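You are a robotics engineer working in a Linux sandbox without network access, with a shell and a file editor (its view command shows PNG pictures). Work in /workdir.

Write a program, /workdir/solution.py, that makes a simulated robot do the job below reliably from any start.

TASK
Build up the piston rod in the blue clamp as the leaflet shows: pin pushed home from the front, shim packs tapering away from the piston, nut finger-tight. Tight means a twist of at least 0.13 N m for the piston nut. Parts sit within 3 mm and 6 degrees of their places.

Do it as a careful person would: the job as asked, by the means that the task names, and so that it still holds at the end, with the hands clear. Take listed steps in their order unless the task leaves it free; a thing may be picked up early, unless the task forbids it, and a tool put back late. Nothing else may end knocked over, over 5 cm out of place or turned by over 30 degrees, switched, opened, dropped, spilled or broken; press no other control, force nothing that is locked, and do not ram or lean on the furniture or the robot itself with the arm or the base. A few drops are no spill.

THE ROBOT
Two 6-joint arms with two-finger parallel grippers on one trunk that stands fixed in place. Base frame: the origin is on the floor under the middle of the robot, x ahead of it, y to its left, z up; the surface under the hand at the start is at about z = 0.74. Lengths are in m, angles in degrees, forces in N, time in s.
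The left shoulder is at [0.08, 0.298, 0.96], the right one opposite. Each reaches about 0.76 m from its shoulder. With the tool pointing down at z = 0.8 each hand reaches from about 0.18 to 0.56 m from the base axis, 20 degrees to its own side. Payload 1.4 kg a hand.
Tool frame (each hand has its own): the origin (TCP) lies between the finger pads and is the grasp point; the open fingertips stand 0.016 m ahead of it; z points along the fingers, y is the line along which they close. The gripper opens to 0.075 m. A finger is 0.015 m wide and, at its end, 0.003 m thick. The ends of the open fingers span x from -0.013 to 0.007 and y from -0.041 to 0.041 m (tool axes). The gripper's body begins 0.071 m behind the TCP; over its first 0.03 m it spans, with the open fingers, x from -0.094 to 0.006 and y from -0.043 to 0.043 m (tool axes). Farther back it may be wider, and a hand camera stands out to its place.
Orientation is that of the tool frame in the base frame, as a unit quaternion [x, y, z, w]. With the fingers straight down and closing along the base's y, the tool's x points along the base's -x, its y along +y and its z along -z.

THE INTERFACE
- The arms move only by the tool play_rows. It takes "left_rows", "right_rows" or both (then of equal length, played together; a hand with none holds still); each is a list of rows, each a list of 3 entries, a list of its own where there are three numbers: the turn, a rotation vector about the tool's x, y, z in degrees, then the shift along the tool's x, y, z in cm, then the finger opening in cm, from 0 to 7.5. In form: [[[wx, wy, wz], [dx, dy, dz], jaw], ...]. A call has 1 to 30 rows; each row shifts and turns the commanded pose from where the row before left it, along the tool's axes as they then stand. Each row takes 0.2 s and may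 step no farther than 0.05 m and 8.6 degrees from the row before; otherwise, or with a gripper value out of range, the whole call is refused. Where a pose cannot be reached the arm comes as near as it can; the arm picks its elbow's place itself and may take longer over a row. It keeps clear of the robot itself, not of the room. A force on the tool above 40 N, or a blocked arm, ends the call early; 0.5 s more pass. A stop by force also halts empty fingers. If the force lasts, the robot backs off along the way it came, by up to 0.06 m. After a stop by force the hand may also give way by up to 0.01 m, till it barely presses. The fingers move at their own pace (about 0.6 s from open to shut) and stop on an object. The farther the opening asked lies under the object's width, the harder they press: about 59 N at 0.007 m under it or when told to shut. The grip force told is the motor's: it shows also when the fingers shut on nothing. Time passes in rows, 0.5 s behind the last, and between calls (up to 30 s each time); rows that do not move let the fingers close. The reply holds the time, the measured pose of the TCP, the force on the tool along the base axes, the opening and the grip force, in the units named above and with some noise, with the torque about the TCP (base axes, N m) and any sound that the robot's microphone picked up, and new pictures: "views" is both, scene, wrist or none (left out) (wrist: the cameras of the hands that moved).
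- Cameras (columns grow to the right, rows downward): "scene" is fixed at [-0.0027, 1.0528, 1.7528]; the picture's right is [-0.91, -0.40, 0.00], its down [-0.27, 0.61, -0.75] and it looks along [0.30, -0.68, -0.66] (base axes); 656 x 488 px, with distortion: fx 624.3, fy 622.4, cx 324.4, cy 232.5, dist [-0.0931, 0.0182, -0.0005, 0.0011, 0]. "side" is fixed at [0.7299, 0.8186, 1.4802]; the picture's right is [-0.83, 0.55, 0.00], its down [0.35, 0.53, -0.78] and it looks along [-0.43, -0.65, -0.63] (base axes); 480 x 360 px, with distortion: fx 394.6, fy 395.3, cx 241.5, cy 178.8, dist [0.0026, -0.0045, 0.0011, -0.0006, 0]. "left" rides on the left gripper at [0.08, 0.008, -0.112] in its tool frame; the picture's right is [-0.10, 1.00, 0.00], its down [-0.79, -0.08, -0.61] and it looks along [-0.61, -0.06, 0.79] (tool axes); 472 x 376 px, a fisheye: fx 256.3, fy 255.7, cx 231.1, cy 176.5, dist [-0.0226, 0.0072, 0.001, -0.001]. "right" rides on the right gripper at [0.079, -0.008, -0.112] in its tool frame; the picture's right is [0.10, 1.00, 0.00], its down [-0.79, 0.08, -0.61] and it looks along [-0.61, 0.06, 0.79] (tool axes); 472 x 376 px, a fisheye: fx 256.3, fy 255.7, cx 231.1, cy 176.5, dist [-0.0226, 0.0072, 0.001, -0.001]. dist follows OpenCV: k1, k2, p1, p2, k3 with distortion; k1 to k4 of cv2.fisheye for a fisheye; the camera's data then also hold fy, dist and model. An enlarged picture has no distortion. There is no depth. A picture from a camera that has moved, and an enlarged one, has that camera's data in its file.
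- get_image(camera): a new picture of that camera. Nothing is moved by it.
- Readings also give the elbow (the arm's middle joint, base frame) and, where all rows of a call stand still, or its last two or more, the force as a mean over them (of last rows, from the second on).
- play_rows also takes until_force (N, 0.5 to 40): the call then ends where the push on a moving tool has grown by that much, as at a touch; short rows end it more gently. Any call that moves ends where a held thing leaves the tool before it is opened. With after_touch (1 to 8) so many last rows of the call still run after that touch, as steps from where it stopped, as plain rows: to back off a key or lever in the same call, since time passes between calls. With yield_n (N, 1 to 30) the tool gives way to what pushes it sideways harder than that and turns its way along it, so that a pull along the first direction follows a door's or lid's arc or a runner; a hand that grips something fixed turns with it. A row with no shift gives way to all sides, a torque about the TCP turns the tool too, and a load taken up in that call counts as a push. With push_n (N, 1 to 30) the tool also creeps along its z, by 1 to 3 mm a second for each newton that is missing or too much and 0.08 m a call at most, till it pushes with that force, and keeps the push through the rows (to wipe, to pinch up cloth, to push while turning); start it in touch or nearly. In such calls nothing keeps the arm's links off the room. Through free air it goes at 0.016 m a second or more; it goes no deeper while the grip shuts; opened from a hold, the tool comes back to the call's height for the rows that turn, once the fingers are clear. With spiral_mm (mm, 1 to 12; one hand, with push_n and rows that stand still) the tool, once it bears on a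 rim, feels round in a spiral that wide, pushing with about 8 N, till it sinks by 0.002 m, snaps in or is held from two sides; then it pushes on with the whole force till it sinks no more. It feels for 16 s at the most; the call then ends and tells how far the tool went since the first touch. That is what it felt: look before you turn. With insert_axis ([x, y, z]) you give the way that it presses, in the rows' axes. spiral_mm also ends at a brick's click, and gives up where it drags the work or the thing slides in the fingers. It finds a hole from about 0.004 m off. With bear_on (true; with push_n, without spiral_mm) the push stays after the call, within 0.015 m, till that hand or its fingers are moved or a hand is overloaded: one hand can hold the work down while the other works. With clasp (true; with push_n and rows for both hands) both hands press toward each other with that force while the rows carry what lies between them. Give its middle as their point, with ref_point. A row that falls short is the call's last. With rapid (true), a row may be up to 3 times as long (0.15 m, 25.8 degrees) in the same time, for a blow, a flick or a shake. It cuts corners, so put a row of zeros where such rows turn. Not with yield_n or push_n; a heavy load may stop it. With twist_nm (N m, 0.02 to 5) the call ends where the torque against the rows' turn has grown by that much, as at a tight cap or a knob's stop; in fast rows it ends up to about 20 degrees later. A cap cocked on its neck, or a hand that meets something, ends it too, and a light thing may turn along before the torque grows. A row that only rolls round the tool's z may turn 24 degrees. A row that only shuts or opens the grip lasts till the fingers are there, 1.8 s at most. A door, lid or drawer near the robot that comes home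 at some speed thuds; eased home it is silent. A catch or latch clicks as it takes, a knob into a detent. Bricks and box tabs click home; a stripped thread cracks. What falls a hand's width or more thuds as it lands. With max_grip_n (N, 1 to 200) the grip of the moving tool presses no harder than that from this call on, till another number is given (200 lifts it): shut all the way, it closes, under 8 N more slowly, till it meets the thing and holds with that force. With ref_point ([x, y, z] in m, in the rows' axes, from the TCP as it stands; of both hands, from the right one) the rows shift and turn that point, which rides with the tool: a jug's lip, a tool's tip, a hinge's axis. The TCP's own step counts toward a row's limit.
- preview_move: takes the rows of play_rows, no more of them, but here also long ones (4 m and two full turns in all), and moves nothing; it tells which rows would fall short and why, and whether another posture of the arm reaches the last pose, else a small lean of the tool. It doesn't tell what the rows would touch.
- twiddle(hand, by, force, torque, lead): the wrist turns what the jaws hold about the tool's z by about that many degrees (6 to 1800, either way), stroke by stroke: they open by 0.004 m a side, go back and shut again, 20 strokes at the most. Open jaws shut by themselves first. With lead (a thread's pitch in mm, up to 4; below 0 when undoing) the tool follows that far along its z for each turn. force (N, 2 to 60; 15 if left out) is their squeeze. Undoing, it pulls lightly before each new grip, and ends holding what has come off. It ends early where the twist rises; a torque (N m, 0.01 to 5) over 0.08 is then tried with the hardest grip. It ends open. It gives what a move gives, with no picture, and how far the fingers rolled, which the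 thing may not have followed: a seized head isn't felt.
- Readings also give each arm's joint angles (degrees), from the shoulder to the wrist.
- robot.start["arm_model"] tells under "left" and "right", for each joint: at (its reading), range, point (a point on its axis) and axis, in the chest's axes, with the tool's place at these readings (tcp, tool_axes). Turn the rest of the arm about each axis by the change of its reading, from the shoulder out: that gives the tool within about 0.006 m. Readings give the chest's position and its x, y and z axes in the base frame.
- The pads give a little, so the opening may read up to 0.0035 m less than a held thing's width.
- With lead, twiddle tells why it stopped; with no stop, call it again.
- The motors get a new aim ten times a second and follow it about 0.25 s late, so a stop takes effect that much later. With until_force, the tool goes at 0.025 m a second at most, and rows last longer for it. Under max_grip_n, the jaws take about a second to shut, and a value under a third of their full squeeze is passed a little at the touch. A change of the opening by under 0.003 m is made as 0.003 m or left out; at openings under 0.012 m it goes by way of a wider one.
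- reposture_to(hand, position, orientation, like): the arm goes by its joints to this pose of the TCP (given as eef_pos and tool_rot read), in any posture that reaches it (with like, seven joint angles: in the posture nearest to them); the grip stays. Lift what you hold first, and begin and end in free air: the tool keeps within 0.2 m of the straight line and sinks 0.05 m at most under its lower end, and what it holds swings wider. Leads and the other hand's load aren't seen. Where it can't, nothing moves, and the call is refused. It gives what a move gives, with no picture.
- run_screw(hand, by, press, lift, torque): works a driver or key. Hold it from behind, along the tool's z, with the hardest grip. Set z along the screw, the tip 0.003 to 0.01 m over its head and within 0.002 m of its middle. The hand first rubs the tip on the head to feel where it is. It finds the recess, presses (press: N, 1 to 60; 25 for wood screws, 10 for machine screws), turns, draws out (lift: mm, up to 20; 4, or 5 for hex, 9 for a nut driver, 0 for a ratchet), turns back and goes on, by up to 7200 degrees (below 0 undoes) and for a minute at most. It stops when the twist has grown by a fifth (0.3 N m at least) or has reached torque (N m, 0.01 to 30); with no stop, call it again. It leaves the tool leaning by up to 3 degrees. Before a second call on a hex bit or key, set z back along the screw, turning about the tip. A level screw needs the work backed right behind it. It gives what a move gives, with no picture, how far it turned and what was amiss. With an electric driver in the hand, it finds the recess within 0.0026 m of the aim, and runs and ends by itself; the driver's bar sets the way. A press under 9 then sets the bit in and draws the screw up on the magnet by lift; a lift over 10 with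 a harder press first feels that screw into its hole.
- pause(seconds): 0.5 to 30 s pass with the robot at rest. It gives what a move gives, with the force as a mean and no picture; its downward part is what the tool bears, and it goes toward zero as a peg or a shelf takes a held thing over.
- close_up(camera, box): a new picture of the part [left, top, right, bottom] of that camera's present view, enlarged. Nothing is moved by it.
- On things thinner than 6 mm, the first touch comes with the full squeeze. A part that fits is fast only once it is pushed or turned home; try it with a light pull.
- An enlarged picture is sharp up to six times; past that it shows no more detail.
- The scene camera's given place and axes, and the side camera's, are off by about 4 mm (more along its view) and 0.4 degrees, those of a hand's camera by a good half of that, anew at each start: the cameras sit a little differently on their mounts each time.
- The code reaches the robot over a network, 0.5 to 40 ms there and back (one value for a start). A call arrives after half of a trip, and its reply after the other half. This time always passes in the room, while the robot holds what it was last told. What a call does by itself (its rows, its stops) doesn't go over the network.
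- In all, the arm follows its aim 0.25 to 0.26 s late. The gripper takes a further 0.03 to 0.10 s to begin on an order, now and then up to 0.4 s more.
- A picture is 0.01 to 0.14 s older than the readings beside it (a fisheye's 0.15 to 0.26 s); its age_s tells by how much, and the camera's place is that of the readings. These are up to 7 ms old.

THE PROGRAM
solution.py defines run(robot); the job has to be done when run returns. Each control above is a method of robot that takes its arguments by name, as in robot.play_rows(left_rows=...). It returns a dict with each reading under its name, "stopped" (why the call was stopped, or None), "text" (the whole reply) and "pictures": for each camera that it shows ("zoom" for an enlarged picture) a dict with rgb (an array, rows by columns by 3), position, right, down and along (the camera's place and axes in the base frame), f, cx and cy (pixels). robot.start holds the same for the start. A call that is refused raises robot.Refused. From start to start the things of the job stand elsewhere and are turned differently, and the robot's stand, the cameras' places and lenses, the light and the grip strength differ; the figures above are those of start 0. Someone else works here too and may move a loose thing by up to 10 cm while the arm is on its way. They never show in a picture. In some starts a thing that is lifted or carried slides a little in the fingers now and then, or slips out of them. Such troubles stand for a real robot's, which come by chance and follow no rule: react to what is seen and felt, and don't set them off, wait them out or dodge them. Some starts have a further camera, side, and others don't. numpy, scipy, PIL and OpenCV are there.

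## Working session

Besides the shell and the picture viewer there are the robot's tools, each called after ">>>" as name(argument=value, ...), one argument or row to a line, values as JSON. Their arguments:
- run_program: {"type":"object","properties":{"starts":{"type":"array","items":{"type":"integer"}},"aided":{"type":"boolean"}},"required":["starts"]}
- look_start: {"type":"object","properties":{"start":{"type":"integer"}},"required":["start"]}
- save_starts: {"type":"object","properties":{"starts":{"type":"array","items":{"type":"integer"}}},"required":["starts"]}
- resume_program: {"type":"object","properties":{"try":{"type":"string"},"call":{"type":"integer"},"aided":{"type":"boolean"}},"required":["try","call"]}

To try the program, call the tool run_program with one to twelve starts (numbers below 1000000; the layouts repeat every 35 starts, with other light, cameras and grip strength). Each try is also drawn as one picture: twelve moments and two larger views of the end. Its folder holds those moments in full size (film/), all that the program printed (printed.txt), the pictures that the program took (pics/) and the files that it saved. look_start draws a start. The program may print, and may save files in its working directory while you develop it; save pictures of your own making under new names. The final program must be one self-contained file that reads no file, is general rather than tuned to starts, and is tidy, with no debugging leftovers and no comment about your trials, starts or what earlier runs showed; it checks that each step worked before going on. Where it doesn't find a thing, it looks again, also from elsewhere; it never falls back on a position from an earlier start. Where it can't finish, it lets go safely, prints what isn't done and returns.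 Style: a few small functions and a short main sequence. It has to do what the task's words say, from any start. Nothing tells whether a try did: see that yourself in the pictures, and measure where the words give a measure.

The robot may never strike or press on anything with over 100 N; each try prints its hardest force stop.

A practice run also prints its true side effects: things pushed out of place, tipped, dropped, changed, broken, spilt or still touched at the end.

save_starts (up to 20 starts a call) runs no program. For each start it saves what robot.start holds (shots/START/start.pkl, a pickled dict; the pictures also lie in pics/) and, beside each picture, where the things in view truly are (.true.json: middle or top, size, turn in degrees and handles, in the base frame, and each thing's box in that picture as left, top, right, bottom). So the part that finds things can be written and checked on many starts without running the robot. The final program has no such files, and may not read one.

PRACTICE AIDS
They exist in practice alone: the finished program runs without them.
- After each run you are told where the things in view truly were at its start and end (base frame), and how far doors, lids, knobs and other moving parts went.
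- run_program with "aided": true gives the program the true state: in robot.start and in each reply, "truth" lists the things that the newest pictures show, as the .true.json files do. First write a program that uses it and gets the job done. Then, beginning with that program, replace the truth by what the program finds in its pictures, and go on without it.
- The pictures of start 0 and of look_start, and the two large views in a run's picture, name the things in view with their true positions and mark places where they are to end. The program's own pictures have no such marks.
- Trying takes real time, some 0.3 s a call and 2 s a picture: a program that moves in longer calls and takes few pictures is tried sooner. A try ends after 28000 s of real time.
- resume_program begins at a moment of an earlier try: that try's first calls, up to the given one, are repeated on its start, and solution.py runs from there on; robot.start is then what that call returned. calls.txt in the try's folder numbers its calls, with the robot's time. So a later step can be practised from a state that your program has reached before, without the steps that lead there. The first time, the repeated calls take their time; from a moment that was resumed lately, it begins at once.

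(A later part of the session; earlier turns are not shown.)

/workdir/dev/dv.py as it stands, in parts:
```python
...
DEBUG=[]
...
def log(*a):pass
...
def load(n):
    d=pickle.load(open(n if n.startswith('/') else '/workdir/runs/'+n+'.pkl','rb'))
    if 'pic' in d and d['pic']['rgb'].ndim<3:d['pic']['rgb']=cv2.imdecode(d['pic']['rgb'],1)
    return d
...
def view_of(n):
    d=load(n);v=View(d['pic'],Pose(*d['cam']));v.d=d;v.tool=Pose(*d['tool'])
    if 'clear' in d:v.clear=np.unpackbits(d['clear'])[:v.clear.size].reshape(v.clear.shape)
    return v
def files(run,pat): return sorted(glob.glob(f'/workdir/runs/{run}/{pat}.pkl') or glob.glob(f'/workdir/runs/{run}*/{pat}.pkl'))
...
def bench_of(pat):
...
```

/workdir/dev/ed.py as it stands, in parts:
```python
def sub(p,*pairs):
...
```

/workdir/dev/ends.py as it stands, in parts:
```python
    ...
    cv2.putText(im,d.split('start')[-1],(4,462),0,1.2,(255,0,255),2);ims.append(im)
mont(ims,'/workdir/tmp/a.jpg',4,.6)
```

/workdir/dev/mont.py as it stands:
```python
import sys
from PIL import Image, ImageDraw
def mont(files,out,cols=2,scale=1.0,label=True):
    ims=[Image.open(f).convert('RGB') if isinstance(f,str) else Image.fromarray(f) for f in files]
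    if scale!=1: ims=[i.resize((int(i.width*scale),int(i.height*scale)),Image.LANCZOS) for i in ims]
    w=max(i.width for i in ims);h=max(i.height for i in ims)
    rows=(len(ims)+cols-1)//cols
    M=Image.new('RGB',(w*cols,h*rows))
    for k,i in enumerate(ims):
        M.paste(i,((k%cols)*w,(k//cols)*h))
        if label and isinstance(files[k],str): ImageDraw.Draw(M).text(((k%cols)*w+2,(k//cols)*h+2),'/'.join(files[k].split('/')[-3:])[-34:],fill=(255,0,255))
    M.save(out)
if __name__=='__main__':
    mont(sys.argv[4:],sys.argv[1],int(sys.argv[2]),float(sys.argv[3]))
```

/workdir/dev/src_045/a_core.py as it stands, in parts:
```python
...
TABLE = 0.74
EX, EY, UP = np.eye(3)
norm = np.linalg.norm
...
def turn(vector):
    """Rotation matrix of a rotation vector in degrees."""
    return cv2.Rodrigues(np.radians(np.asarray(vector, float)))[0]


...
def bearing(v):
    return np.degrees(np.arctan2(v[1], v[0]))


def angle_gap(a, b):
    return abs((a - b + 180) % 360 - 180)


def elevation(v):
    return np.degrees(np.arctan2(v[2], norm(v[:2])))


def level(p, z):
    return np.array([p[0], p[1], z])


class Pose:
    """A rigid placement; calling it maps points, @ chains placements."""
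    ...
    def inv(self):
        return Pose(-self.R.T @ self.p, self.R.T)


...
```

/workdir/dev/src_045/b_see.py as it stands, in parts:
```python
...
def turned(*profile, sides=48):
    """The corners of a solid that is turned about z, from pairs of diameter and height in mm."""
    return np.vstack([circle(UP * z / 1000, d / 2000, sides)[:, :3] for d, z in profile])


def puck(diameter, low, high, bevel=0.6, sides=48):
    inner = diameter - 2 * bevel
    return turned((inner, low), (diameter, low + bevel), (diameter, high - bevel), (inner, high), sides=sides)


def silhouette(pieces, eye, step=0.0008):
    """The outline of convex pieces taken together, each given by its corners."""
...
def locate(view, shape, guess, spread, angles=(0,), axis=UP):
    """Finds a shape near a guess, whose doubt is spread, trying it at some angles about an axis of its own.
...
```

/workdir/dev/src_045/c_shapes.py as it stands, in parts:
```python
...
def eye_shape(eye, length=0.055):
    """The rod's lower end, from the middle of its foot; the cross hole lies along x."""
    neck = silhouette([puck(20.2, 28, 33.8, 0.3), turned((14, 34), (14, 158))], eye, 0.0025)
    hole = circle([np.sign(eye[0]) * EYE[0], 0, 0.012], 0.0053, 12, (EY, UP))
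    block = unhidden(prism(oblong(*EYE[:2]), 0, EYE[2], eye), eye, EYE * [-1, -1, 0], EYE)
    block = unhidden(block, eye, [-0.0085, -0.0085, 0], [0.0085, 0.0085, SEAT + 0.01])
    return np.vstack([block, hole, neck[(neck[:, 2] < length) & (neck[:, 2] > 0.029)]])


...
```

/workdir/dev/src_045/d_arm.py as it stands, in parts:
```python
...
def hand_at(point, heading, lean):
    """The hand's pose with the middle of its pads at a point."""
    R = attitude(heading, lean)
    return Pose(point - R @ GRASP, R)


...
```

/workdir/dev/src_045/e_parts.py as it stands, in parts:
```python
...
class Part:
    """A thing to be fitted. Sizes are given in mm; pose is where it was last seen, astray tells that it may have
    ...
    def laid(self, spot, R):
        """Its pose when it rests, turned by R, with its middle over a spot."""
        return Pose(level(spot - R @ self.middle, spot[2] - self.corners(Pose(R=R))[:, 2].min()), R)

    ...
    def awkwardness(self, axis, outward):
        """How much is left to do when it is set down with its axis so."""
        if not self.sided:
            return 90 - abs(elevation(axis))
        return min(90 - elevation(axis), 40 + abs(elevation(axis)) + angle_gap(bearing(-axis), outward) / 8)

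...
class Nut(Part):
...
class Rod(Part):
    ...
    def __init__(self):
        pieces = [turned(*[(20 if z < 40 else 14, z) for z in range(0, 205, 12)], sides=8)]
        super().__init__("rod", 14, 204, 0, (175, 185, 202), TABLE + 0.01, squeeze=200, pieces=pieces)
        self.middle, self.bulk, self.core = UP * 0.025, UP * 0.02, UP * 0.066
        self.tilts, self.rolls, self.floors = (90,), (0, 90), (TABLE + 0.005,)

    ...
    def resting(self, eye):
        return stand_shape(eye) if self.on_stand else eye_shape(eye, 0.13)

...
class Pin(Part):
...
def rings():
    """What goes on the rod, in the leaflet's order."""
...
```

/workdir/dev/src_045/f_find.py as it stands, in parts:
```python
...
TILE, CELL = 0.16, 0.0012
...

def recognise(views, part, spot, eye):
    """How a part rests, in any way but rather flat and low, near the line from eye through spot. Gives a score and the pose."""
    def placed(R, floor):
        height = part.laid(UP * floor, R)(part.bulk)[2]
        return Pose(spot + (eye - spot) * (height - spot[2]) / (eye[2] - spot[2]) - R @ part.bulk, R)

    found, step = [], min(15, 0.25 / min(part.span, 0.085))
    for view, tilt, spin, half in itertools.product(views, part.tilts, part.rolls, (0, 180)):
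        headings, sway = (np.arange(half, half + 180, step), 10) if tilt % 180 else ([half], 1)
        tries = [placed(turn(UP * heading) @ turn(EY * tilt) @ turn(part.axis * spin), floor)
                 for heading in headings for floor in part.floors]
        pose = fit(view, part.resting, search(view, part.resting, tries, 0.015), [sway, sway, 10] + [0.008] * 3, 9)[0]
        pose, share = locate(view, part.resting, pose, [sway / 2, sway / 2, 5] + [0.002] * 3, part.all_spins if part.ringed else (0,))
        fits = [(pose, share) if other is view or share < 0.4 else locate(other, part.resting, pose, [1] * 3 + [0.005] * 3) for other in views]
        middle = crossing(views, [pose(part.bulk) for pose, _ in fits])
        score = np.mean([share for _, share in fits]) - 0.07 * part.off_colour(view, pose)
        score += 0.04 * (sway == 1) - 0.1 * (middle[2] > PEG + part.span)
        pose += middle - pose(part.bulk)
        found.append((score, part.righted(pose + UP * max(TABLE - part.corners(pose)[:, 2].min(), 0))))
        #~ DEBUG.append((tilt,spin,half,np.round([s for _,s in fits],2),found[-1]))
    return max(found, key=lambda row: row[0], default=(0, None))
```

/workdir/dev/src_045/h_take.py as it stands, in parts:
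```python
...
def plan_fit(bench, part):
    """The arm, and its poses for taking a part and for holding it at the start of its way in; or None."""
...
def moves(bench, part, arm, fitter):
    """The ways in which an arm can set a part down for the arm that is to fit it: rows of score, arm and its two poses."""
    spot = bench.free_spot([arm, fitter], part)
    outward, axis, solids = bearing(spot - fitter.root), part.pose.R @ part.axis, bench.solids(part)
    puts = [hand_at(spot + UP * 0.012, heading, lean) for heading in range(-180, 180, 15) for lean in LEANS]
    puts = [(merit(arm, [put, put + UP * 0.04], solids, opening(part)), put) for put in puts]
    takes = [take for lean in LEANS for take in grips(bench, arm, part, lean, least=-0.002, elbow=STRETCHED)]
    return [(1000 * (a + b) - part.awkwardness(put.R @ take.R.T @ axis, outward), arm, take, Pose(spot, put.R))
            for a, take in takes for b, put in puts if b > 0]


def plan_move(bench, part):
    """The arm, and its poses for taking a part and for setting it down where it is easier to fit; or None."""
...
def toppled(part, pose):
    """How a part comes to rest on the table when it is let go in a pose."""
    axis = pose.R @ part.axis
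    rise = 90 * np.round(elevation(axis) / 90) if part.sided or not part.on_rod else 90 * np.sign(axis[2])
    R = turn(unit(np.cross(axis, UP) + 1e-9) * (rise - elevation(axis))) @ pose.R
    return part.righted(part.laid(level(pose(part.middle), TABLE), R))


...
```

```bash
cd /workdir; f(){ awk "/^== $2 0/{p=1} p" runs/046_start$1/log.txt | grep -v -E 'STASH|  look|survey|^  !|mark|in hand|narrow' | awk '{print} /^FAILED|^DONE/{exit}' | sed -E 's/ #[0-9]+ t=.*//; s/array//g; s/ +/ /g' | cut -c1-$3; }; f 213 'seal head' 125 | head -50; f 207 'end cover' 135 | head -50
```

```text
== seal head 0
 plan right lean 45 45 [ 56. 40. 116. -20. 9. -9.] [38. 25. 79. 31. -0. -0.] [0.3166 0.111 0.7598] [0.4736 0.0264 0.9968]
 sight [ 4.2 1.9 -0.7][ 0. -0.8 0.9] 0.94 col 0.5
 sight [-0.1 -0.3 -0.1][-0.1 -0. -0.9] 0.96 col 0.5
 grip #376 err [-0.3 1.3 0.3] rot [-0.1 -0. -0.1] F [-0.6 -0.9 2. ] w 0.0394 25.8
 DROP at row 9 of 11
 dropped near [0.4727, 0.033, 1.0327]
TROUBLE it slipped out of the fingers
== seal head 1
 truth [0.377, 0.071, 0.76] 90 [0.737, 0.783]
 seek w 0.63 [0.3717 0.06 0.75 ] 2 score 0.37 (([0.3442, 0.0045, 0.832 ]), 'tilt 97')
 seek w 0.00 [0.3188 0.1208 0.7502] 2 score 0.29 (([0.3073, 0.1286, 0.8286]), 'tilt 66')
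 seek w 0.28 [0.5174 0.3521 0.75 ] 2 score 0.36 (([0.496 , 0.352 , 0.7603]), 'tilt 91')
 seek w 0.15 [0.44 0.0291 0.75 ] 2 score 0.48 (([0.4004, 0.0715, 0.8313]), 'tilt 90')
 seek w 0.13 [0.5473 0.2503 0.75 ] 2 score 0.22 (([0.5241, 0.2465, 0.7925]), 'tilt 90')
 seek w 0.25 [0.491 0.2419 0.75 ] 2 score 0.29 (([0.4793, 0.2482, 0.7797]), 'tilt 89')
 truth [0.377, 0.071, 0.76] 90 [0.737, 0.783]
 seek w 0.63 [0.3717 0.06 0.75 ] 2 score 0.34 (([0.3681, 0.0674, 0.7582]), 'tilt 2')
 seek w 0.28 [0.5174 0.3521 0.75 ] 2 score 0.39 (([0.4937, 0.35 , 0.7603]), 'tilt 91')
 seek w 0.12 [0.4551 0.3162 0.75 ] 2 score 0.33 (([0.4565, 0.314 , 0.7737]), 'tilt 89')
 seek w 0.11 [0.5344 0.3593 0.75 ] 2 score 0.29 (([0.5123, 0.349 , 0.7629]), 'tilt 48')
 seek w 0.15 [0.44 0.0291 0.75 ] 2 score 0.48 (([0.3984, 0.0715, 0.8305]), 'tilt 80')
 seek w 0.07 [0.47 0.2203 0.75 ] 2 score 0.20 (([0.4015, 0.2314, 0.8234]), 'tilt 162')
 seat [ 0.6 -2.6 3.6][0.2 0.5 0.4] 0.13
TROUBLE it was not found
== seal head 2
 truth [0.377, 0.071, 0.76] 90 [0.737, 0.783]
 seek w 0.26 [0.5066 0.2172 0.75 ] 2 score 0.28 (([0.4881, 0.2108, 0.7625]), 'tilt 65')
 seek w 0.62 [0.3717 0.06 0.75 ] 2 score 0.39 (([0.3707, 0.0694, 0.7611]), 'tilt 97')
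 seek w 0.12 [0.5596 0.2208 0.75 ] 2 score 0.33 (([0.5357, 0.2146, 0.7637]), 'tilt 41')
 seek w 0.10 [0.4443 0.378 0.75 ] 2 score 0.28 (([0.4354, 0.3747, 0.7838]), 'tilt 87')
 seek w 0.08 [ 0.4838 -0.091 0.75 ] 2 score 0.20 (([ 0.4506, -0.1198, 0.8302]), 'tilt 136')
 seek w 0.28 [0.4814 0.24 0.75 ] 2 score 0.32 (([0.4833, 0.2338, 0.7615]), 'tilt 135')
 truth [0.377, 0.071, 0.76] 90 [0.737, 0.783]
 seek w 0.44 [0.1351 0.6741 0.75 ] 2 score 0.15 (([0.133 , 0.6296, 0.8287]), 'tilt 92')
 seek w 0.20 [0.1279 0.4985 0.75 ] 2 score 0.28 (([0.0898, 0.4795, 0.8636]), 'tilt 43')
 seek w 0.26 [0.5066 0.2172 0.75 ] 2 score 0.29 (([0.4966, 0.2309, 0.7686]), 'tilt 91')
 seek w 0.62 [0.3717 0.06 0.75 ] 2 score 0.37 (([0.3723, 0.0636, 0.7703]), 'tilt 74')
 seek w 0.07 [ 0.3832 -0.2869 0.75 ] 2 score 0.30 (([ 0.306 , -0.2889, 0.8209]), 'tilt 86')
 seek w 0.07 [0.4006 0.0577 0.75 ] 2 score 0.26 (([0.3683, 0.0098, 0.8242]), 'tilt 135')
 seat [ 0.9 -4.1 3. ][0.1 1.3 0.4] 0.12
TROUBLE it was not found
== seal head 3
 truth [0.377, 0.071, 0.76] 90 [0.737, 0.783]
 seek w 0.29 [0.515 0.3521 0.75 ] 2 score 0.42 (([0.4964, 0.3537, 0.7603]), 'tilt 92')
 seek w 0.07 [0.5078 0.39 0.75 ] 2 score 0.30 (([0.4908, 0.3882, 0.7606]), 'tilt 86')
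 seek w 0.07 [ 0.5883 -0.2271 0.75 ] 2 score 0.26 (([ 0.5713, -0.2232, 0.7621]), 'tilt 20')
 seek w 0.07 [ 0.3987 -0.0994 0.75 ] 2 score 0.25 (([ 0.3889, -0.124 , 0.8285]), 'tilt 53')
 seek w 0.07 [ 0.3831 -0.2307 0.75 ] 2 score 0.25 (([ 0.3848, -0.2252, 0.7837]), 'tilt 107')
 seek w 0.07 [ 0.5739 -0.2954 0.75 ] 2 score 0.33 (([ 0.5578, -0.3013, 0.7602]), 'tilt 36')
== end cover 0
 plan right lean 45 45 [69. 52. 93. -9. 8. -9.] [41. 17. 91. 27. -0. 0.] [0.2431 0.2258 0.7582] [0.4289 0.0218 0.9943]
 sight [ 2.6 10.2 2.3][ 0.1 -0. 0.4] 0.03 col 4.7
TROUBLE it is no longer where it was
== end cover 1
 move end cover left lean -15 -15 [-14. 23. 142. 27. 8. 32.] [-27. 43. 104. 44. -10. -41.] [0.2219 0.3064 0.759 ] [0.3045 0.1098 0.7591
 sight [-0.7 -2.4 -0.5][-0.4 0.3 -1. ] 0.96 col 1.3
 sight [ 0. 0.1 -0.1][-0. 0.2 -0.4] 0.95 col 1.5
 grip #639 err [-0.7 -0.3 -0.6] rot [-0.3 -0.1 -0.1] F [-0.1 0.8 -0.4] w 0.0446 22.5
 down #651 err [-0.2 0. -1.2] rot [-0.2 -0.3 -0. ] F [0.8 0.6 2.4] w 0.0446 22.1
 plan right lean 45 45 [ 55. 39. 118. -20. 17. -18.] [41. 17. 91. 27. -0. 0.] [0.2991 0.1028 0.7583] [0.4289 0.0218 0.9945]
 sight [ 5.9 -2.7 -0. ][ 0.1 -0.9 -0.5] 0.93 col 1.7
 sight [-1.3 -0.4 0.2][ 0.1 0. -1.1] 0.92 col 2.9
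 grip #664 err [-0. -0.1 -0.6] rot [ 0.1 -0.2 0.2] F [-0.4 0.4 0. ] w 0.0444 24.3
 DROP at row 8 of 12
 dropped near [0.3983, 0.009, 1.0371]
TROUBLE it slipped out of the fingers
== end cover 2
 truth [0.375, -0.071, 0.746] 180 [0.74, 0.752]
 seek w 0.68 [ 0.3705 -0.08 0.75 ] 2 score 0.88 (([ 0.3739, -0.0743, 0.7463]), 'tilt 180')
 move end cover left lean 52 -15 [-47. 41. 122. -35. -10. 8.] [-51. 66. 54. 75. -1. -6.] [ 0.3703 -0.0682 0.7577] [ 0.3055 -0.0168 0.77
 sight [2.1 2. 0.8][-0.3 0.2 0.4] 0.93 col 2.0
 sight [ 0.7 -1.9 0.2][ 0.2 -0. -1.4] 0.91 col 3.3
 grip #735 err [-0.2 -0.3 -0.6] rot [-0.7 -0.2 -0.3] F [ 0.2 -0.5 0.3] w 0.0444 22.7
 down #748 err [-0.7 -0.3 0.3] rot [0.3 0.4 0.2] F [-0.4 0.4 -0.3] w 0.0442 22.9
 move end cover left lean 57 -25 [-55. 31. 151. -59. 9. -6.] [-63. 68. 59. 72. 16. 39.] [ 0.2949 -0.0062 0.7704] [ 0.2984 -0.0174 0.757
 sight [ 9.2 4.2 -10.3][-5.6 1. -2.2] 0.23 col 3.5
TROUBLE it is no longer where it was
== end cover 3
 truth [0.291, 0.002, 0.746] 180 [0.74, 0.752]
 seek w 0.68 [0.2866 0.0027 0.75 ] 2 score 0.91 (([0.2879, 0.0008, 0.7484]), 'tilt 179')
 move end cover left lean -25 49 [-62. 68. 58. 75. 13. 28.] [-49. 26. 145. -40. -8. 7.] [ 0.2876 -0.0054 0.7602] [ 0.2952 -0.003 0.7729
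 sight [ 1.2 -1.7 4. ][-7. -0.1 -0.3] 0.8 col 2.6
 sight [ 0.6 0.5 -1.2][ 0.5 -3.8 0.6] 0.78 col 2.5
 grip #830 err [-1.7 0.7 4.2] rot [0.3 0.5 0.2] F [0. 0.5 4.9] w 0.0442 23.1
 down #847 err [ 2. -2. -0.1] rot [-0.5 -0.5 0. ] F [ 1.1 -0.8 -1.3] w 0.0442 23.0
 move end cover left lean -15 49 [-54. 66. 55. 74. 2. 9.] [-49. 29. 145. -42. -8. 7.] [ 0.3029 -0.0168 0.7726] [ 0.2967 -0.0056 0.763 ]
 sight [ 2.6 -0.7 12.1][-2.7 3.3 -3.6] 0.24 col 2.2
TROUBLE it is no longer where it was
FAILED end cover: it is no longer where it was
```

```bash
cd /workdir; f(){ awk "/^== $2 0/{p=1} p" runs/046_start$1/log.txt | grep -v -E 'STASH|  look|survey|^  !|mark|in hand|narrow|seek w 0.[01]' | awk '{print} /^FAILED|^DONE/{exit}' | sed -E 's/ t=.*//; s/array//g; s/ +/ /g' | cut -c1-$3; }; f 208 'bump rubber' 125 | sed -n 5,26p; f 205 'small blue shims' 125 | sed -n 5,34p; grep 'seek w 0.6' runs/046_start213/log.txt | grep -o '#[0-9]*' | tr '\n' ' '
```

```text
 grip #470 err [-0.6 -0.1 -1.7] rot [-0.2 -0.2 -0.1] F [0.9 0.6 0.2] w 0.0335 7.2
 DROP at row 6 of 9
 dropped near [0.4751, -0.0214, 1.026]
TROUBLE it slipped out of the fingers #475
== bump rubber 1 #475
 truth [0.688, -0.019, 0.763] 40 [0.735, 0.791]
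 seek w 0.28 [ 0.683 -0.0263 0.75 ] 2 score 0.36 (([ 0.6801, -0.0387, 0.7849]), 'tilt 38') #530
 seek w 0.25 [ 0.677 -0.0105 0.75 ] 2 score 0.30 (([ 0.6792, -0.0068, 0.771 ]), 'tilt 1') #545
 seek w 0.24 [0.5437 0.3557 0.75 ] 2 score 0.27 (([0.5288, 0.3554, 0.7625]), 'tilt 38') #558
 seek w 0.23 [0.503 0.2515 0.75 ] 2 score 0.20 (([0.5149, 0.2496, 0.758 ]), 'tilt 90') #564
 truth [0.688, -0.019, 0.763] 40 [0.735, 0.791]
 seek w 0.28 [ 0.683 -0.0263 0.75 ] 2 score 0.51 (([ 0.7012, -0.0197, 0.756 ]), 'tilt 109') #646
 seat [-0.4 -4.5 -1.7][ 0.4 -0.9 -0.3] 0.17
TROUBLE it was not found #656
== bump rubber 2 #656
 truth [0.688, -0.019, 0.763] 40 [0.735, 0.791]
 seek w 0.23 [0.5042 0.2515 0.75 ] 2 score 0.19 (([0.5034, 0.2492, 0.773 ]), 'tilt 41') #724
 seek w 0.23 [0.5437 0.3557 0.75 ] 2 score 0.28 (([0.527 , 0.3556, 0.7578]), 'tilt 92') #730
 truth [0.688, -0.019, 0.763] 40 [0.735, 0.791]
 seat [-0.2 -0.4 -4.1][0.4 0.3 0.7] 0.16
TROUBLE it was not found #835
== bump rubber 3 #835
 grip #631 err [-1. 0.2 -2. ] rot [0.1 0.2 0. ] F [ 0.4 -0.2 -0.6] w 0.0221 20.5
 DROP at row 7 of 11
 dropped near [0.5235, 0.1322, 1.0378]
TROUBLE it slipped out of the fingers #635
== small blue shims 1 #635
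 truth [0.592, -0.051, 0.751] 0 [0.75, 0.752]
 seek w 0.55 [ 0.5907 -0.0464 0.75 ] 2 score 0.65 (([ 0.5882, -0.0498, 0.7484]), 'tilt 1') #690
 seek w 0.35 [0.5284 0.1429 0.75 ] 2 score 0.27 (([0.5137, 0.1489, 0.7782]), 'tilt 88') #703
 seek w 0.23 [0.6063 0.4607 0.75 ] 2 score 0.28 (([0.5967, 0.4622, 0.7529]), 'tilt 41') #709
 seek w 0.22 [0.5078 0.14 0.75 ] 2 score 0.44 (([0.4814, 0.1675, 0.8049]), 'tilt 89') #715
 move small blue shims right lean 30 30 [26. 64. 59. 28. 0. -0.] [ 45. 37. 112. 1. -0. 0.] [ 0.585 -0.0513 0.7669] [0.3743 0.
 sight [-1.6 -0.5 -1.2][0.2 0.1 1.2] 0.46 col 2.0
TROUBLE it is no longer where it was #727
== small blue shims 2 #727
 truth [0.592, -0.051, 0.751] 0 [0.75, 0.752]
 seek w 0.54 [ 0.5907 -0.0464 0.75 ] 2 score 0.68 (([ 0.5895, -0.0497, 0.7477]), 'tilt 1') #782
 seek w 0.38 [0.5284 0.1429 0.75 ] 2 score 0.27 (([0.512 , 0.1506, 0.78 ]), 'tilt 90') #789
 seek w 0.23 [0.6075 0.4607 0.75 ] 2 score 0.30 (([0.5972, 0.4624, 0.752 ]), 'tilt 42') #795
 move small blue shims right lean 30 30 [26. 64. 58. 28. -0. -0.] [ 45. 37. 112. 1. -0. 0.] [ 0.5863 -0.0512 0.7662] [0.3743 
 sight [-3. 0.7 -0.5][0.6 0. 0.9] 0.51 col 1.8
TROUBLE it is no longer where it was #819
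== small blue shims 3 #819
 truth [0.592, -0.051, 0.751] 0 [0.75, 0.752]
 seek w 0.54 [ 0.5919 -0.0464 0.75 ] 2 score 0.66 (([ 0.589 , -0.0499, 0.7482]), 'tilt 1') #874
 seek w 0.35 [0.5272 0.1429 0.75 ] 2 score 0.42 (([0.4815, 0.1494, 0.8033]), 'tilt 42') #881
 move small blue shims right lean 30 30 [26. 64. 58. 28. -0. 0.] [ 45. 37. 112. 1. -0. 0.] [ 0.5858 -0.0514 0.7666] [0.3743 0
 sight [-2.3 2. -0.6][0.1 1. 0.1] 0.48 col 1.9
TROUBLE it is no longer where it was #911
FAILED small blue shims: it is no longer where it was #911
#436 #524 #622 #722 
```

```bash
cd /workdir; ls runs/046_start213 | grep -E '^04[23].*near.pkl'; ls runs/046_start208 | grep -E '^0(52|53|64).*near.pkl'; ls runs/046_start205 | grep -E '^0(68|69|72).*(near|sight).pkl'; cat > dev/pm.py <<'E'
# python3 pm.py cols scale run:pattern[:raw]...  montage over several runs
from dv import *
ims=[]
for a in sys.argv[3:]:
  r,p,*raw=a.split(':')
  for f in sorted(glob.glob(f'/workdir/runs/{r}/{p}.pkl')):
    j=f[:-4]+'.jpg'
    im=np.array(Image.open(j)) if glob.glob(j) and not raw else (255*(load(f)['pic']['rgb']/255)**.8).astype(np.uint8)
    im=im[::-1,::-1].copy();cv2.putText(im,r.split('start')[-1]+' '+f.split('/')[-1][:4],(4,462),0,.9,(255,0,255),2);ims.append(im)
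mont(ims,'/workdir/tmp/a.jpg',int(sys.argv[1]),float(sys.argv[2]))
E
cd dev; python3 pm.py 4 .65 '046_start213:043[0-6]_near:raw' '046_start213:052[0-4]_near:raw' '046_start208:05[23]*_near:raw' '046_start205:072*_sight'
```

```text
0432_near.pkl
0436_near.pkl
0439_near.pkl
0526_near.pkl
0530_near.pkl
0534_near.pkl
0538_near.pkl
0642_near.pkl
0646_near.pkl
0649_near.pkl
0686_near.pkl
0690_near.pkl
0693_near.pkl
0696_near.pkl
0723_near.pkl
0727_smallblueshims_sight.pkl
```

View /workdir/tmp/a.jpg

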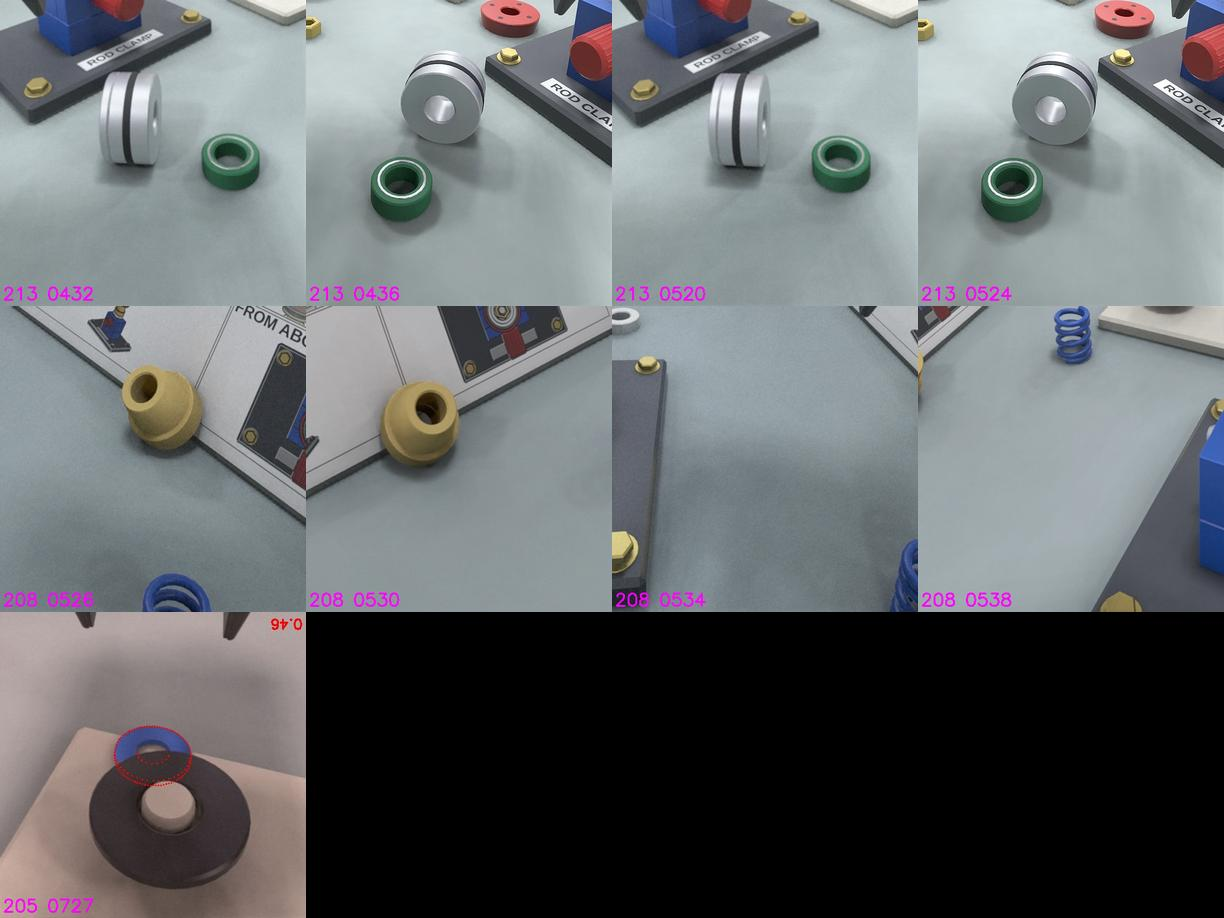

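```bash
cd /workdir/dev; cat > t_rec2.py <<'E'
from dv import *
b=bench_of('046_start213/state_seek4*.pk');part=b.loose[0];part.on_stand=False;print(part.name)
vs=[view_of('/workdir/runs/046_start213/%s_near.pkl'%n) for n in ('0432','0436')]
spot=vs[0].d['point'];eye=spot+UP*.38+EX*-.1
t=time.time();s,p=recognise(vs,part,spot,eye);print(s,p(part.middle),time.time()-t)
for r in DEBUG:print(r[:4],round(r[4][0],2),r[4][1](part.middle).round(3),(r[4][1].R[:,2]).round(2))
best=[]
for h in range(0,360,10):
    P=part.laid(np.array([.371,.068,TABLE]),turn(UP*h)@turn(EY*90))
    best.append((np.round([locate(v,part.resting,P,[3,3,3,.003,.003,.003])[1] for v in vs],2),h))
print(sorted(best,key=lambda r:-r[0].sum())[:4])
E
python3 t_rec2.py
```

```text
seal head
0.8129010112085054 [0.3733 0.0709 0.7613] 18.806203603744507
(0, 0, 0, array([0.16, 0.16])) 0.15 [0.369 0.056 0.755] [-0. -0.  1.]
(0, 0, 180, array([0.16, 0.16])) 0.14 [0.37  0.056 0.753] [-0.01 -0.    1.  ]
(20, 0, 0, array([0.24, 0.24])) 0.19 [0.369 0.057 0.756] [-0.24  0.09  0.97]
(20, 0, 180, array([0.19, 0.19])) 0.15 [0.358 0.063 0.767] [-0.48 -0.03  0.88]
(45, 0, 0, array([0.26, 0.26])) 0.2 [0.362 0.061 0.761] [-0.57  0.4   0.71]
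(45, 0, 180, array([0.33, 0.33])) 0.17 [0.36  0.063 0.825] [-0.56 -0.48  0.68]
(70, 0, 0, array([0.36, 0.36])) 0.29 [0.377 0.067 0.762] [0.33 0.86 0.4 ]
(70, 0, 180, array([0.28, 0.28])) 0.22 [0.362 0.067 0.767] [-0.84 -0.37  0.39]
(90, 0, 0, array([0.79, 0.9 ])) 0.81 [0.373 0.071 0.761] [0.75 0.66 0.  ]
(90, 0, 180, array([0.57, 0.72])) 0.57 [0.372 0.07  0.761] [-0.7  -0.71 -0.07]
(110, 0, 0, array([0.36, 0.36])) 0.31 [0.366 0.071 0.766] [ 0.84  0.5  -0.21]
(110, 0, 180, array([0.18, 0.18])) 0.14 [0.358 0.058 0.771] [ 0.67 -0.57 -0.48]
(135, 0, 0, array([0.44, 0.  ])) -0.13 [0.366 0.067 0.831] [ 0.78  0.13 -0.61]
(135, 0, 180, array([0.25, 0.25])) 0.2 [0.362 0.061 0.761] [ 0.58 -0.38 -0.72]
(160, 0, 0, array([0.24, 0.24])) 0.18 [0.355 0.064 0.769] [ 0.32 -0.07 -0.94]
(160, 0, 180, array([0.27, 0.27])) 0.19 [0.368 0.057 0.757] [ 0.29 -0.12 -0.95]
(180, 0, 0, array([0.24, 0.24])) 0.18 [0.366 0.058 0.751] [ 0.  0. -1.]
(180, 0, 180, array([0.23, 0.23])) 0.16 [0.367 0.058 0.751] [-0.01 -0.01 -1.  ]
(0, 0, 0, array([0.36, 0.36])) 0.34 [0.369 0.068 0.757] [-0.01 -0.03  1.  ]
(0, 0, 180, array([0.33, 0.33])) 0.32 [0.369 0.068 0.758] [-0.01 -0.03  1.  ]
(20, 0, 0, array([0.2 , 0.54])) 0.28 [0.368 0.068 0.758] [-0.12 -0.37  0.92]
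(20, 0, 180, array([0.17, 0.45])) 0.24 [0.364 0.066 0.756] [-0.   -0.26  0.96]
(45, 0, 0, array([0.31, 0.49])) 0.31 [0.37  0.066 0.762] [-0.82 -0.02  0.57]
(45, 0, 180, array([0.25, 0.58])) 0.31 [0.375 0.075 0.762] [-0.46 -0.66  0.59]
(70, 0, 0, array([0.33, 0.48])) 0.35 [0.37  0.065 0.769] [0.82 0.52 0.25]
(70, 0, 180, array([0.31, 0.64])) 0.4 [0.378 0.077 0.762] [-0.69 -0.64  0.34]
(90, 0, 0, array([0.79, 0.9 ])) 0.78 [0.373 0.071 0.761] [0.75 0.66 0.  ]
(90, 0, 180, array([0.61, 0.65])) 0.49 [0.374 0.071 0.761] [-0.75 -0.66 -0.  ]
(110, 0, 0, array([0.3 , 0.56])) 0.35 [0.368 0.067 0.762] [ 0.68  0.62 -0.39]
(110, 0, 180, array([0.33, 0.53])) 0.29 [0.373 0.07  0.762] [-0.81 -0.55 -0.21]
(135, 0, 0, array([0.26, 0.61])) 0.35 [0.379 0.079 0.762] [ 0.55  0.6  -0.58]
(135, 0, 180, array([0.25, 0.53])) 0.31 [0.371 0.066 0.762] [ 0.78  0.17 -0.6 ]
(160, 0, 0, array([0.15, 0.52])) 0.21 [0.363 0.065 0.756] [ 0.05  0.31 -0.95]
(160, 0, 180, array([0.23, 0.47])) 0.2 [0.368 0.068 0.756] [ 0.2   0.2  -0.96]
(180, 0, 0, array([0.39, 0.39])) 0.31 [0.37  0.069 0.758] [ 0.02  0.02 -1.  ]
(180, 0, 180, array([0.37, 0.37])) 0.28 [0.37  0.069 0.757] [ 0.01  0.02 -1.  ]
[(array([0.79, 0.91]), 40), (array([0.79, 0.8 ]), 30), (array([0.44, 0.9 ]), 50), (array([0.63, 0.68]), 220)]
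```

```bash
cd /workdir/dev; cat > t_rec2.py <<'E'
from dv import *
b=bench_of('046_start213/state_seek4*.pk');part=b.loose[0];part.on_stand=False;print(part.name)
vs=[view_of('/workdir/runs/046_start213/%s_near.pkl'%n) for n in ('0432','0436')]
spot=vs[0].d['point']
T=[view_of(f) for f in files('046_start213','0[34]*_tile')]
part.tilts=(90,)
for v in T:
  if norm((v.d['point']-spot)[:2])<.2:
    eye=v.pose.p
    for fl in (Part.floors,Part.floors[:2]):
        part.floors=fl;s,p=recognise(vs,part,spot,eye);print(eye,len(fl),round(s,2),p(part.middle))
E
python3 t_rec2.py
```

```text
seal head
[0.1297 0.2385 1.1274] 3 0.82 [0.3733 0.0709 0.7613]
[0.1297 0.2385 1.1274] 2 0.82 [0.3733 0.0709 0.7613]
[0.2848 0.1887 1.1281] 3 0.82 [0.3733 0.0709 0.7613]
[0.2848 0.1887 1.1281] 2 0.82 [0.3733 0.0709 0.7613]
[ 0.1238 -0.246   1.1265] 3 0.33 [0.371  0.0696 0.7611]
[ 0.1238 -0.246   1.1265] 2 0.33 [0.371  0.0696 0.7611]
[0.2402 0.1802 1.0792] 3 0.82 [0.3733 0.0709 0.7613]
[0.2402 0.1802 1.0792] 2 0.82 [0.3733 0.0709 0.7613]
[0.2054 0.2507 1.1274] 3 0.82 [0.3733 0.0709 0.7613]
[0.2054 0.2507 1.1274] 2 0.82 [0.3733 0.0709 0.7613]
```

```bash
cd /workdir/dev; cat > t_rec3.py <<'E'
from dv import *
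import re,os
def cases(run):
  for d in sorted(glob.glob(f'/workdir/runs/{run}_start*')):
    name=truth=None;near=sorted(glob.glob(d+'/*_near.pkl'));tiles=sorted(glob.glob(d+'/*_tile.pkl'));num=lambda f:int(os.path.basename(f)[:4]);tr=[];prev=''
    for l in open(d+'/log.txt'):
        if l.startswith('=='):name=re.match(r'== (.*) \d+ #',l)[1];tr=[]
        if l.startswith(' truth'):
            if not prev.startswith(' truth'):tr=[]
            m=re.match(r' truth (\[.*?\]) (\d+)',l);tr.append((np.array(eval(m[1])),int(m[2])))
        prev=l
        m=re.match(r' seek w ([\d.]+) \[.*?\] (\d) score ([-\d.]+).*#(\d+) t',l)
        if m and int(m[2]):
            fs=[f for f in near if num(f)<=int(m[4])][-int(m[2]):];spot=pickle.load(open(fs[0],'rb'))['point'];eye=spot+UP
            for f in [f for f in tiles if num(f)<num(fs[0])][::-1][:32]:
                t=pickle.load(open(f,'rb'));k=(spot-t['point']+TILE)[:2]/(2*TILE/267)
                if (abs(k-k.round())<1e-4).all() and (k>-1).all() and (k<268).all():eye=t['cam'][0];break
            t=min(tr,key=lambda t:norm((t[0]-spot)[:2])) if tr else None
            yield dict(start=d.split('start')[-1],name=name,fs=fs,spot=spot,eye=eye,score=float(m[3]),truth=t,true=bool(t and norm((t[0]-spot)[:2])<.04+.08*(name=='rod')),w=float(m[1]))
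def part_of(name):
    p={p.name:p for p in [Rod(),Pin(),Nut()]+rings()}[name];p.on_stand=False;return p
if __name__=='__main__':
    C=[c for r in ('040','043','046') for c in cases(r)];pickle.dump(C,open('/tmp/cases.pk','wb'))
    print(len(C),sum(c['true'] for c in C))
    for c in C:
        if c['true'] and c['score']<.72:print(c['start'],c['name'],c['score'],c['w'],c['truth'],((c['spot']-c['truth'][0])*1e3).round(),len(c['fs']),c['fs'][0].split('/')[-1][:4])
E
python3 t_rec3.py | cut -c1-140
```

```text
642 121
14 pin 0.64 0.76 (array([0.408, 0.015, 0.755]), 48) [31. 15. -5.] 2 0225
14 pin 0.38 0.26 (array([0.408, 0.015, 0.755]), 48) [-23. -16.  -5.] 2 0239
14 spring 0.68 0.84 (array([0.793, 0.342, 0.751]), 90) [ 0.  9. -1.] 1 0690
14 spring 0.51 0.61 (array([0.793, 0.342, 0.751]), 90) [-14.  18.  -1.] 1 0696
15 large silver shims 0.66 0.41 (array([ 0.382, -0.126,  0.751]), 0) [-18.  -1.  -1.] 2 0820
16 spring collar 0.68 0.49 (array([0.772, 0.349, 0.744]), 0) [-5.  4.  6.] 1 0418
19 bump rubber 0.69 0.69 (array([ 0.388, -0.393,  0.756]), 108) [21. -6. -6.] 2 0497
19 spring 0.45 0.66 (array([0.283, 0.087, 0.751]), 90) [17. -2. -1.] 2 0675
19 spring 0.39 0.66 (array([0.283, 0.087, 0.751]), 90) [17. -2. -1.] 2 0763
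19 spring 0.41 0.65 (array([0.283, 0.087, 0.751]), 90) [17. -4. -1.] 2 0854
19 spring 0.39 0.65 (array([0.283, 0.087, 0.751]), 90) [17. -4. -1.] 2 0940
19 spring 0.43 0.65 (array([0.283, 0.087, 0.751]), 90) [17. -3. -1.] 2 1030
19 spring 0.42 0.65 (array([0.283, 0.087, 0.751]), 90) [17. -3. -1.] 2 1115
76 rod 0.35 0.82 (array([0.503, 0.185, 0.754]), 95) [ -6. -23.  -4.] 2 0188
76 rod 0.42 0.77 (array([0.503, 0.185, 0.754]), 95) [-23.  32.  -4.] 2 0196
84 rod 0.42 0.72 (array([0.484, 0.212, 0.749]), 92) [-15.  23.   1.] 2 0190
84 rod 0.4 0.71 (array([0.484, 0.212, 0.749]), 92) [ 1. -4.  1.] 2 0196
85 spring 0.31 0.2 (array([0.38 , 0.08 , 0.843]), 0) [-17.   7. -93.] 2 0566
85 spring 0.24 0.2 (array([0.38 , 0.08 , 0.843]), 0) [-17.   7. -93.] 2 0666
85 spring 0.32 0.07 (array([0.38 , 0.08 , 0.843]), 0) [-18. -32. -93.] 2 0770
90 rod 0.43 0.78 (array([0.365, 0.323, 0.753]), 95) [-10.  -3.  -3.] 2 0181
90 rod 0.44 0.71 (array([0.365, 0.323, 0.753]), 95) [ 6.  0. -3.] 2 0187
99 rod 0.55 0.77 (array([0.447, 0.415, 0.752]), 94) [-42.  -5.  -2.] 2 0193
99 rod 0.38 0.73 (array([0.318, 0.169, 0.748]), 92) [-13.   1.   2.] 2 0436
99 rod 0.58 0.37 (array([0.318, 0.169, 0.748]), 92) [-65.  38.   2.] 2 0456
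99 rod 0.49 0.72 (array([0.319, 0.171, 0.748]), 92) [-19.  15.   2.] 2 0563
99 rod 0.58 0.38 (array([0.319, 0.171, 0.748]), 92) [-64.  39.   2.] 2 0589
201 pin 0.61 0.8 (array([0.366, 0.165, 0.751]), 112) [ 17. -11.  -1.] 2 0245
204 pin 0.7 0.66 (array([0.331, 0.168, 0.779]), 90) [ -0.   1. -29.] 2 0238
204 bump rubber 0.68 0.74 (array([0.468, 0.337, 0.756]), 108) [ 2.  4. -6.] 2 0477
204 bump rubber 0.32 0.22 (array([0.468, 0.337, 0.756]), 108) [-8. 23. -6.] 2 0489
205 small blue shims 0.65 0.55 (array([ 0.592, -0.051,  0.751]), 0) [-1.  5. -1.] 2 0686
205 small blue shims 0.68 0.54 (array([ 0.592, -0.051,  0.751]), 0) [-1.  5. -1.] 2 0778
205 small blue shims 0.66 0.54 (array([ 0.592, -0.051,  0.751]), 0) [-0.  5. -1.] 2 0870
208 bump rubber 0.36 0.28 (array([ 0.688, -0.019,  0.763]), 40) [ -5.  -7. -13.] 2 0526
208 bump rubber 0.3 0.25 (array([ 0.688, -0.019,  0.763]), 40) [-11.   9. -13.] 2 0541
208 bump rubber 0.51 0.28 (array([ 0.688, -0.019,  0.763]), 40) [ -5.  -7. -13.] 2 0642
213 seal head 0.37 0.63 (array([0.377, 0.071, 0.76 ]), 90) [ -5. -11. -10.] 2 0432
213 seal head 0.34 0.63 (array([0.377, 0.071, 0.76 ]), 90) [ -5. -11. -10.] 2 0520
213 seal head 0.39 0.62 (array([0.377, 0.071, 0.76 ]), 90) [ -5. -11. -10.] 2 0618
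213 seal head 0.37 0.62 (array([0.377, 0.071, 0.76 ]), 90) [ -5. -11. -10.] 2 0718
213 seal head 0.26 0.07 (array([0.377, 0.071, 0.76 ]), 90) [ 24. -13. -10.] 2 0732
```

```bash
cd /workdir/dev; cat > t_rec4.py <<'E'
import dv
from t_rec3 import *
from multiprocessing import Pool
cv2.setNumThreads(0)
C=pickle.load(open('/tmp/cases.pk','rb'));seen=set();H=[]
for c in C:
    k=(c['start'],c['name'],tuple((c['spot'][:2]*100).round()))
    if c['true'] and c['score']<.72 and k not in seen and c['start'] not in('85','205') and c['w']>.3-.1*(c['start']=='208'):seen.add(k);H.append(c)
_s=dv.search;RE=[0]
def s2(v,sh,poses,reach):return _s(v,sh,poses,RE[0] if reach==.015 else reach)
dv.search=s2
def go(c):
    out=[];p=part_of(c['name']);vs=[view_of(f) for f in c['fs']]
    for r in (.024,.034):
        RE[0]=r;s,P=recognise(vs,p,c['spot'],c['eye']);m=P(UP*.102 if p.name=='rod' else EX*.009 if p.name=='pin' else p.middle)
        out.append('%.2f d%.0f t%.0f'%(s,norm(m-c['truth'][0])*1e3,90-elevation(P.R@p.axis)))
    return c['start'],c['name'],c['truth'][1],c['score'],out
with Pool(2) as P:
    for r in P.imap(go,H):print(*r,flush=True)
E
time OMP_NUM_THREADS=1 python3 t_rec4.py
```

```text
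14 pin 48 0.64 ['0.63 d8 t80', '0.74 d8 t81']
14 spring 90 0.68 ['0.78 d19 t90', '0.77 d20 t90']
14 spring 90 0.51 ['0.54 d16 t84', '0.54 d10 t89']
15 large silver shims 0 0.66 ['0.67 d11 t1', '0.70 d54 t0']
16 spring collar 0 0.68 ['0.67 d9 t2', '0.69 d9 t2']
19 bump rubber 108 0.69 ['0.68 d14 t110', '0.67 d14 t110']
19 spring 90 0.45 ['0.49 d13 t89', '0.47 d13 t89']
19 spring 90 0.41 ['0.40 d18 t89', '0.41 d18 t90']
76 rod 95 0.35 ['0.39 d72 t85', '0.37 d81 t102']
76 rod 95 0.42 ['0.57 d26 t98', '0.63 d2 t95']
84 rod 92 0.42 ['0.40 d50 t104', '0.44 d126 t94']
84 rod 92 0.4 ['0.51 d39 t90', '0.50 d41 t92']
90 rod 95 0.43 ['0.48 d55 t102', '0.48 d91 t89']
90 rod 95 0.44 ['0.55 d93 t104', '0.60 d53 t89']
99 rod 94 0.55 ['0.54 d36 t92', '0.48 d86 t85']
99 rod 92 0.38 ['0.42 d92 t97', '0.48 d88 t87']
99 rod 92 0.58 ['0.52 d124 t90', '0.51 d66 t79']
99 rod 92 0.49 ['0.44 d81 t81', '0.36 d48 t88']
99 rod 92 0.58 ['0.54 d124 t95', '0.50 d63 t81']
201 pin 112 0.61 ['0.61 d5 t91', '0.63 d5 t90']
204 pin 90 0.7 ['0.74 d4 t3', '0.73 d4 t3']
204 bump rubber 108 0.68 ['0.69 d5 t109', '0.68 d5 t109']
208 bump rubber 40 0.36 ['0.54 d14 t108', '0.62 d8 t43']
208 bump rubber 40 0.3 ['0.37 d14 t0', '0.40 d8 t21']
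213 seal head 90 0.37 ['0.56 d4 t97', '0.79 d4 t90']
real	4m10.987s
user	7m48.526s
sys	0m15.014s
```

```bash
cd /workdir/dev; cp -r src src_046; cat > /tmp/e1.py <<'E'
from ed import sub
sub('c_shapes.py',('''    """The rod's lower end, from the middle of its foot; the cross hole lies along x."""
    neck = silhouette([puck(20.2, 28, 33.8, 0.3), turned((14, 34), (14, 158))], eye, 0.0025)
''','''    """The rod up to a length, from the middle of its foot; the cross hole lies along x."""
    neck = silhouette([puck(20.2, 28, 33.8, 0.3), turned((14, 34), (14, 158)), turned((10, 159), (10, 203))], eye, 0.0025)
'''))
sub('e_parts.py',("UP * 0.025, UP * 0.02, UP * 0.066","UP * 0.025, UP * 0.08, UP * 0.066"),("else eye_shape(eye, 0.13)","else eye_shape(eye, self.height)"),
("return min(90 - elevation(axis), 40 + abs(elevation(axis)) + angle_gap(bearing(-axis), outward) / 8)",
 "wobble = abs(elevation(axis)) * self.width / self.height\n        return min(90 - elevation(axis), 40 + wobble + angle_gap(bearing(-axis), outward) / 8)"))
sub('f_find.py',('''def recognise(views, part, spot, eye):
    """How a part rests, in any way but rather flat and low, near the line from eye through spot. Gives a score and the pose."""
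''','''def recognise(views, part, spot, eye, reach):
    """How a part rests within reach of the line from eye through spot; flat and low is likelier. Gives a score and the pose."""
'''),('''    found, step = [], min(15, 0.25 / min(part.span, 0.085))
''','''    found, step = [], min(15, 0.25 / min(part.span, 0.085))
    slides = [Pose(part.axis * slide) for slide in np.arange(-0.07, 0.11, 0.035) if abs(slide) < 0.9 * part.span - 0.01]
'''),('''turn(part.axis * spin), floor)
                 for heading in headings for floor in part.floors]''','''turn(part.axis * spin), floor) @ slide
                 for heading in headings for floor in part.floors for slide in slides or [Pose()]]'''),("tries, 0.015)","tries, reach)"))
sub('h_take.py',('''    rise = 90 * np.round(elevation(axis) / 90) if part.sided or not part.on_rod else 90 * np.sign(axis[2])
''','''    rise = 90 * np.sign(axis[2]) * (abs(elevation(axis)) > bearing((part.width, part.height)))
'''),('''    puts = [hand_at(spot + UP * 0.012, heading, lean) for''','''    height = part.radius if part.sided and elevation(axis) < -60 else 0.012
    puts = [hand_at(spot + UP * height, heading, lean) for'''))
E
python3 - < /tmp/e1.py; sed -i 's/ for slide in slides or \[Pose()\]\]/ for slide in slides]/; s/if abs(slide) < 0.9 \* part.span - 0.01\]/if abs(slide) < 0.9 * part.span]/' src/f_find.py
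cat > t_flip.py <<'E'
from dv import *
from multiprocessing import Pool
cv2.setNumThreads(0)
ln=lambda t:round(-elevation(t.R[:,0]))
def go(a):
    st,name,xy,tilt,h=a
    b=bench_of(st);p=[p for p in b.loose if p.name==name][0];p.astray=True;p.on_stand=False
    p.pose=p.laid(level(xy,TABLE),turn(UP*h)@turn(EY*tilt));o='';t=time.time()
    for k in range(4):
        d=plan_fit(b,p)
        if d:return a[1:],o+'fit',round(time.time()-t)
        m=plan_move(b,p)
        if not m:return a[1:],o+'none'
        arm,tk,put=m;L=put@tk.inv@p.pose;p.pose=toppled(p,L)
        o+='[%s %d>%d tilt %.0f>%.0f @%s] '%(arm.name[0],ln(tk),ln(put),90-elevation(L.R[:,2]),90-elevation(p.pose.R[:,2]),p.pose.p[:2].round(2))
    return a[1:],o+'LOOP'
A=[]
for s,xy in (('207',(.375,-.071)),('207',(.29,.0)),('213',(.377,.071)),('204',(.42,.12)),('204',(.62,.06))):
    st=sorted(glob.glob(f'/workdir/runs/046_start{s}/state_seek*.pk'))[0][14:]
    A+=[(st,'end cover',xy,180,0),(st,'seal head',xy,180,0),(st,'seal head',xy,90,40),(st,'seal head',xy,90,200)][:4 if s!='207' else 2]
with Pool(2) as P:
    for r in P.imap(go,A):print(*r,flush=True)
E
OMP_NUM_THREADS=1 python3 t_flip.py
```

```text
multiprocessing.pool.RemoteTraceback: 
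"""
Traceback (most recent call last):
  File "/workdir/dev/t_flip.py", line 7, in go
    b=bench_of(st);p=[p for p in b.loose if p.name==name][0];p.astray=True;p.on_stand=False
                     ~~~~~~~~~~~~~~~~~~~~~~~~~~~~~~~~~~~~^^^
IndexError: list index out of range
"""

The above exception was the direct cause of the following exception:

Traceback (most recent call last):
  File "/workdir/dev/t_flip.py", line 22, in <module>
    for r in P.imap(go,A):print(*r,flush=True)
             ~~~~~~^^^^^^
IndexError: list index out of range
```

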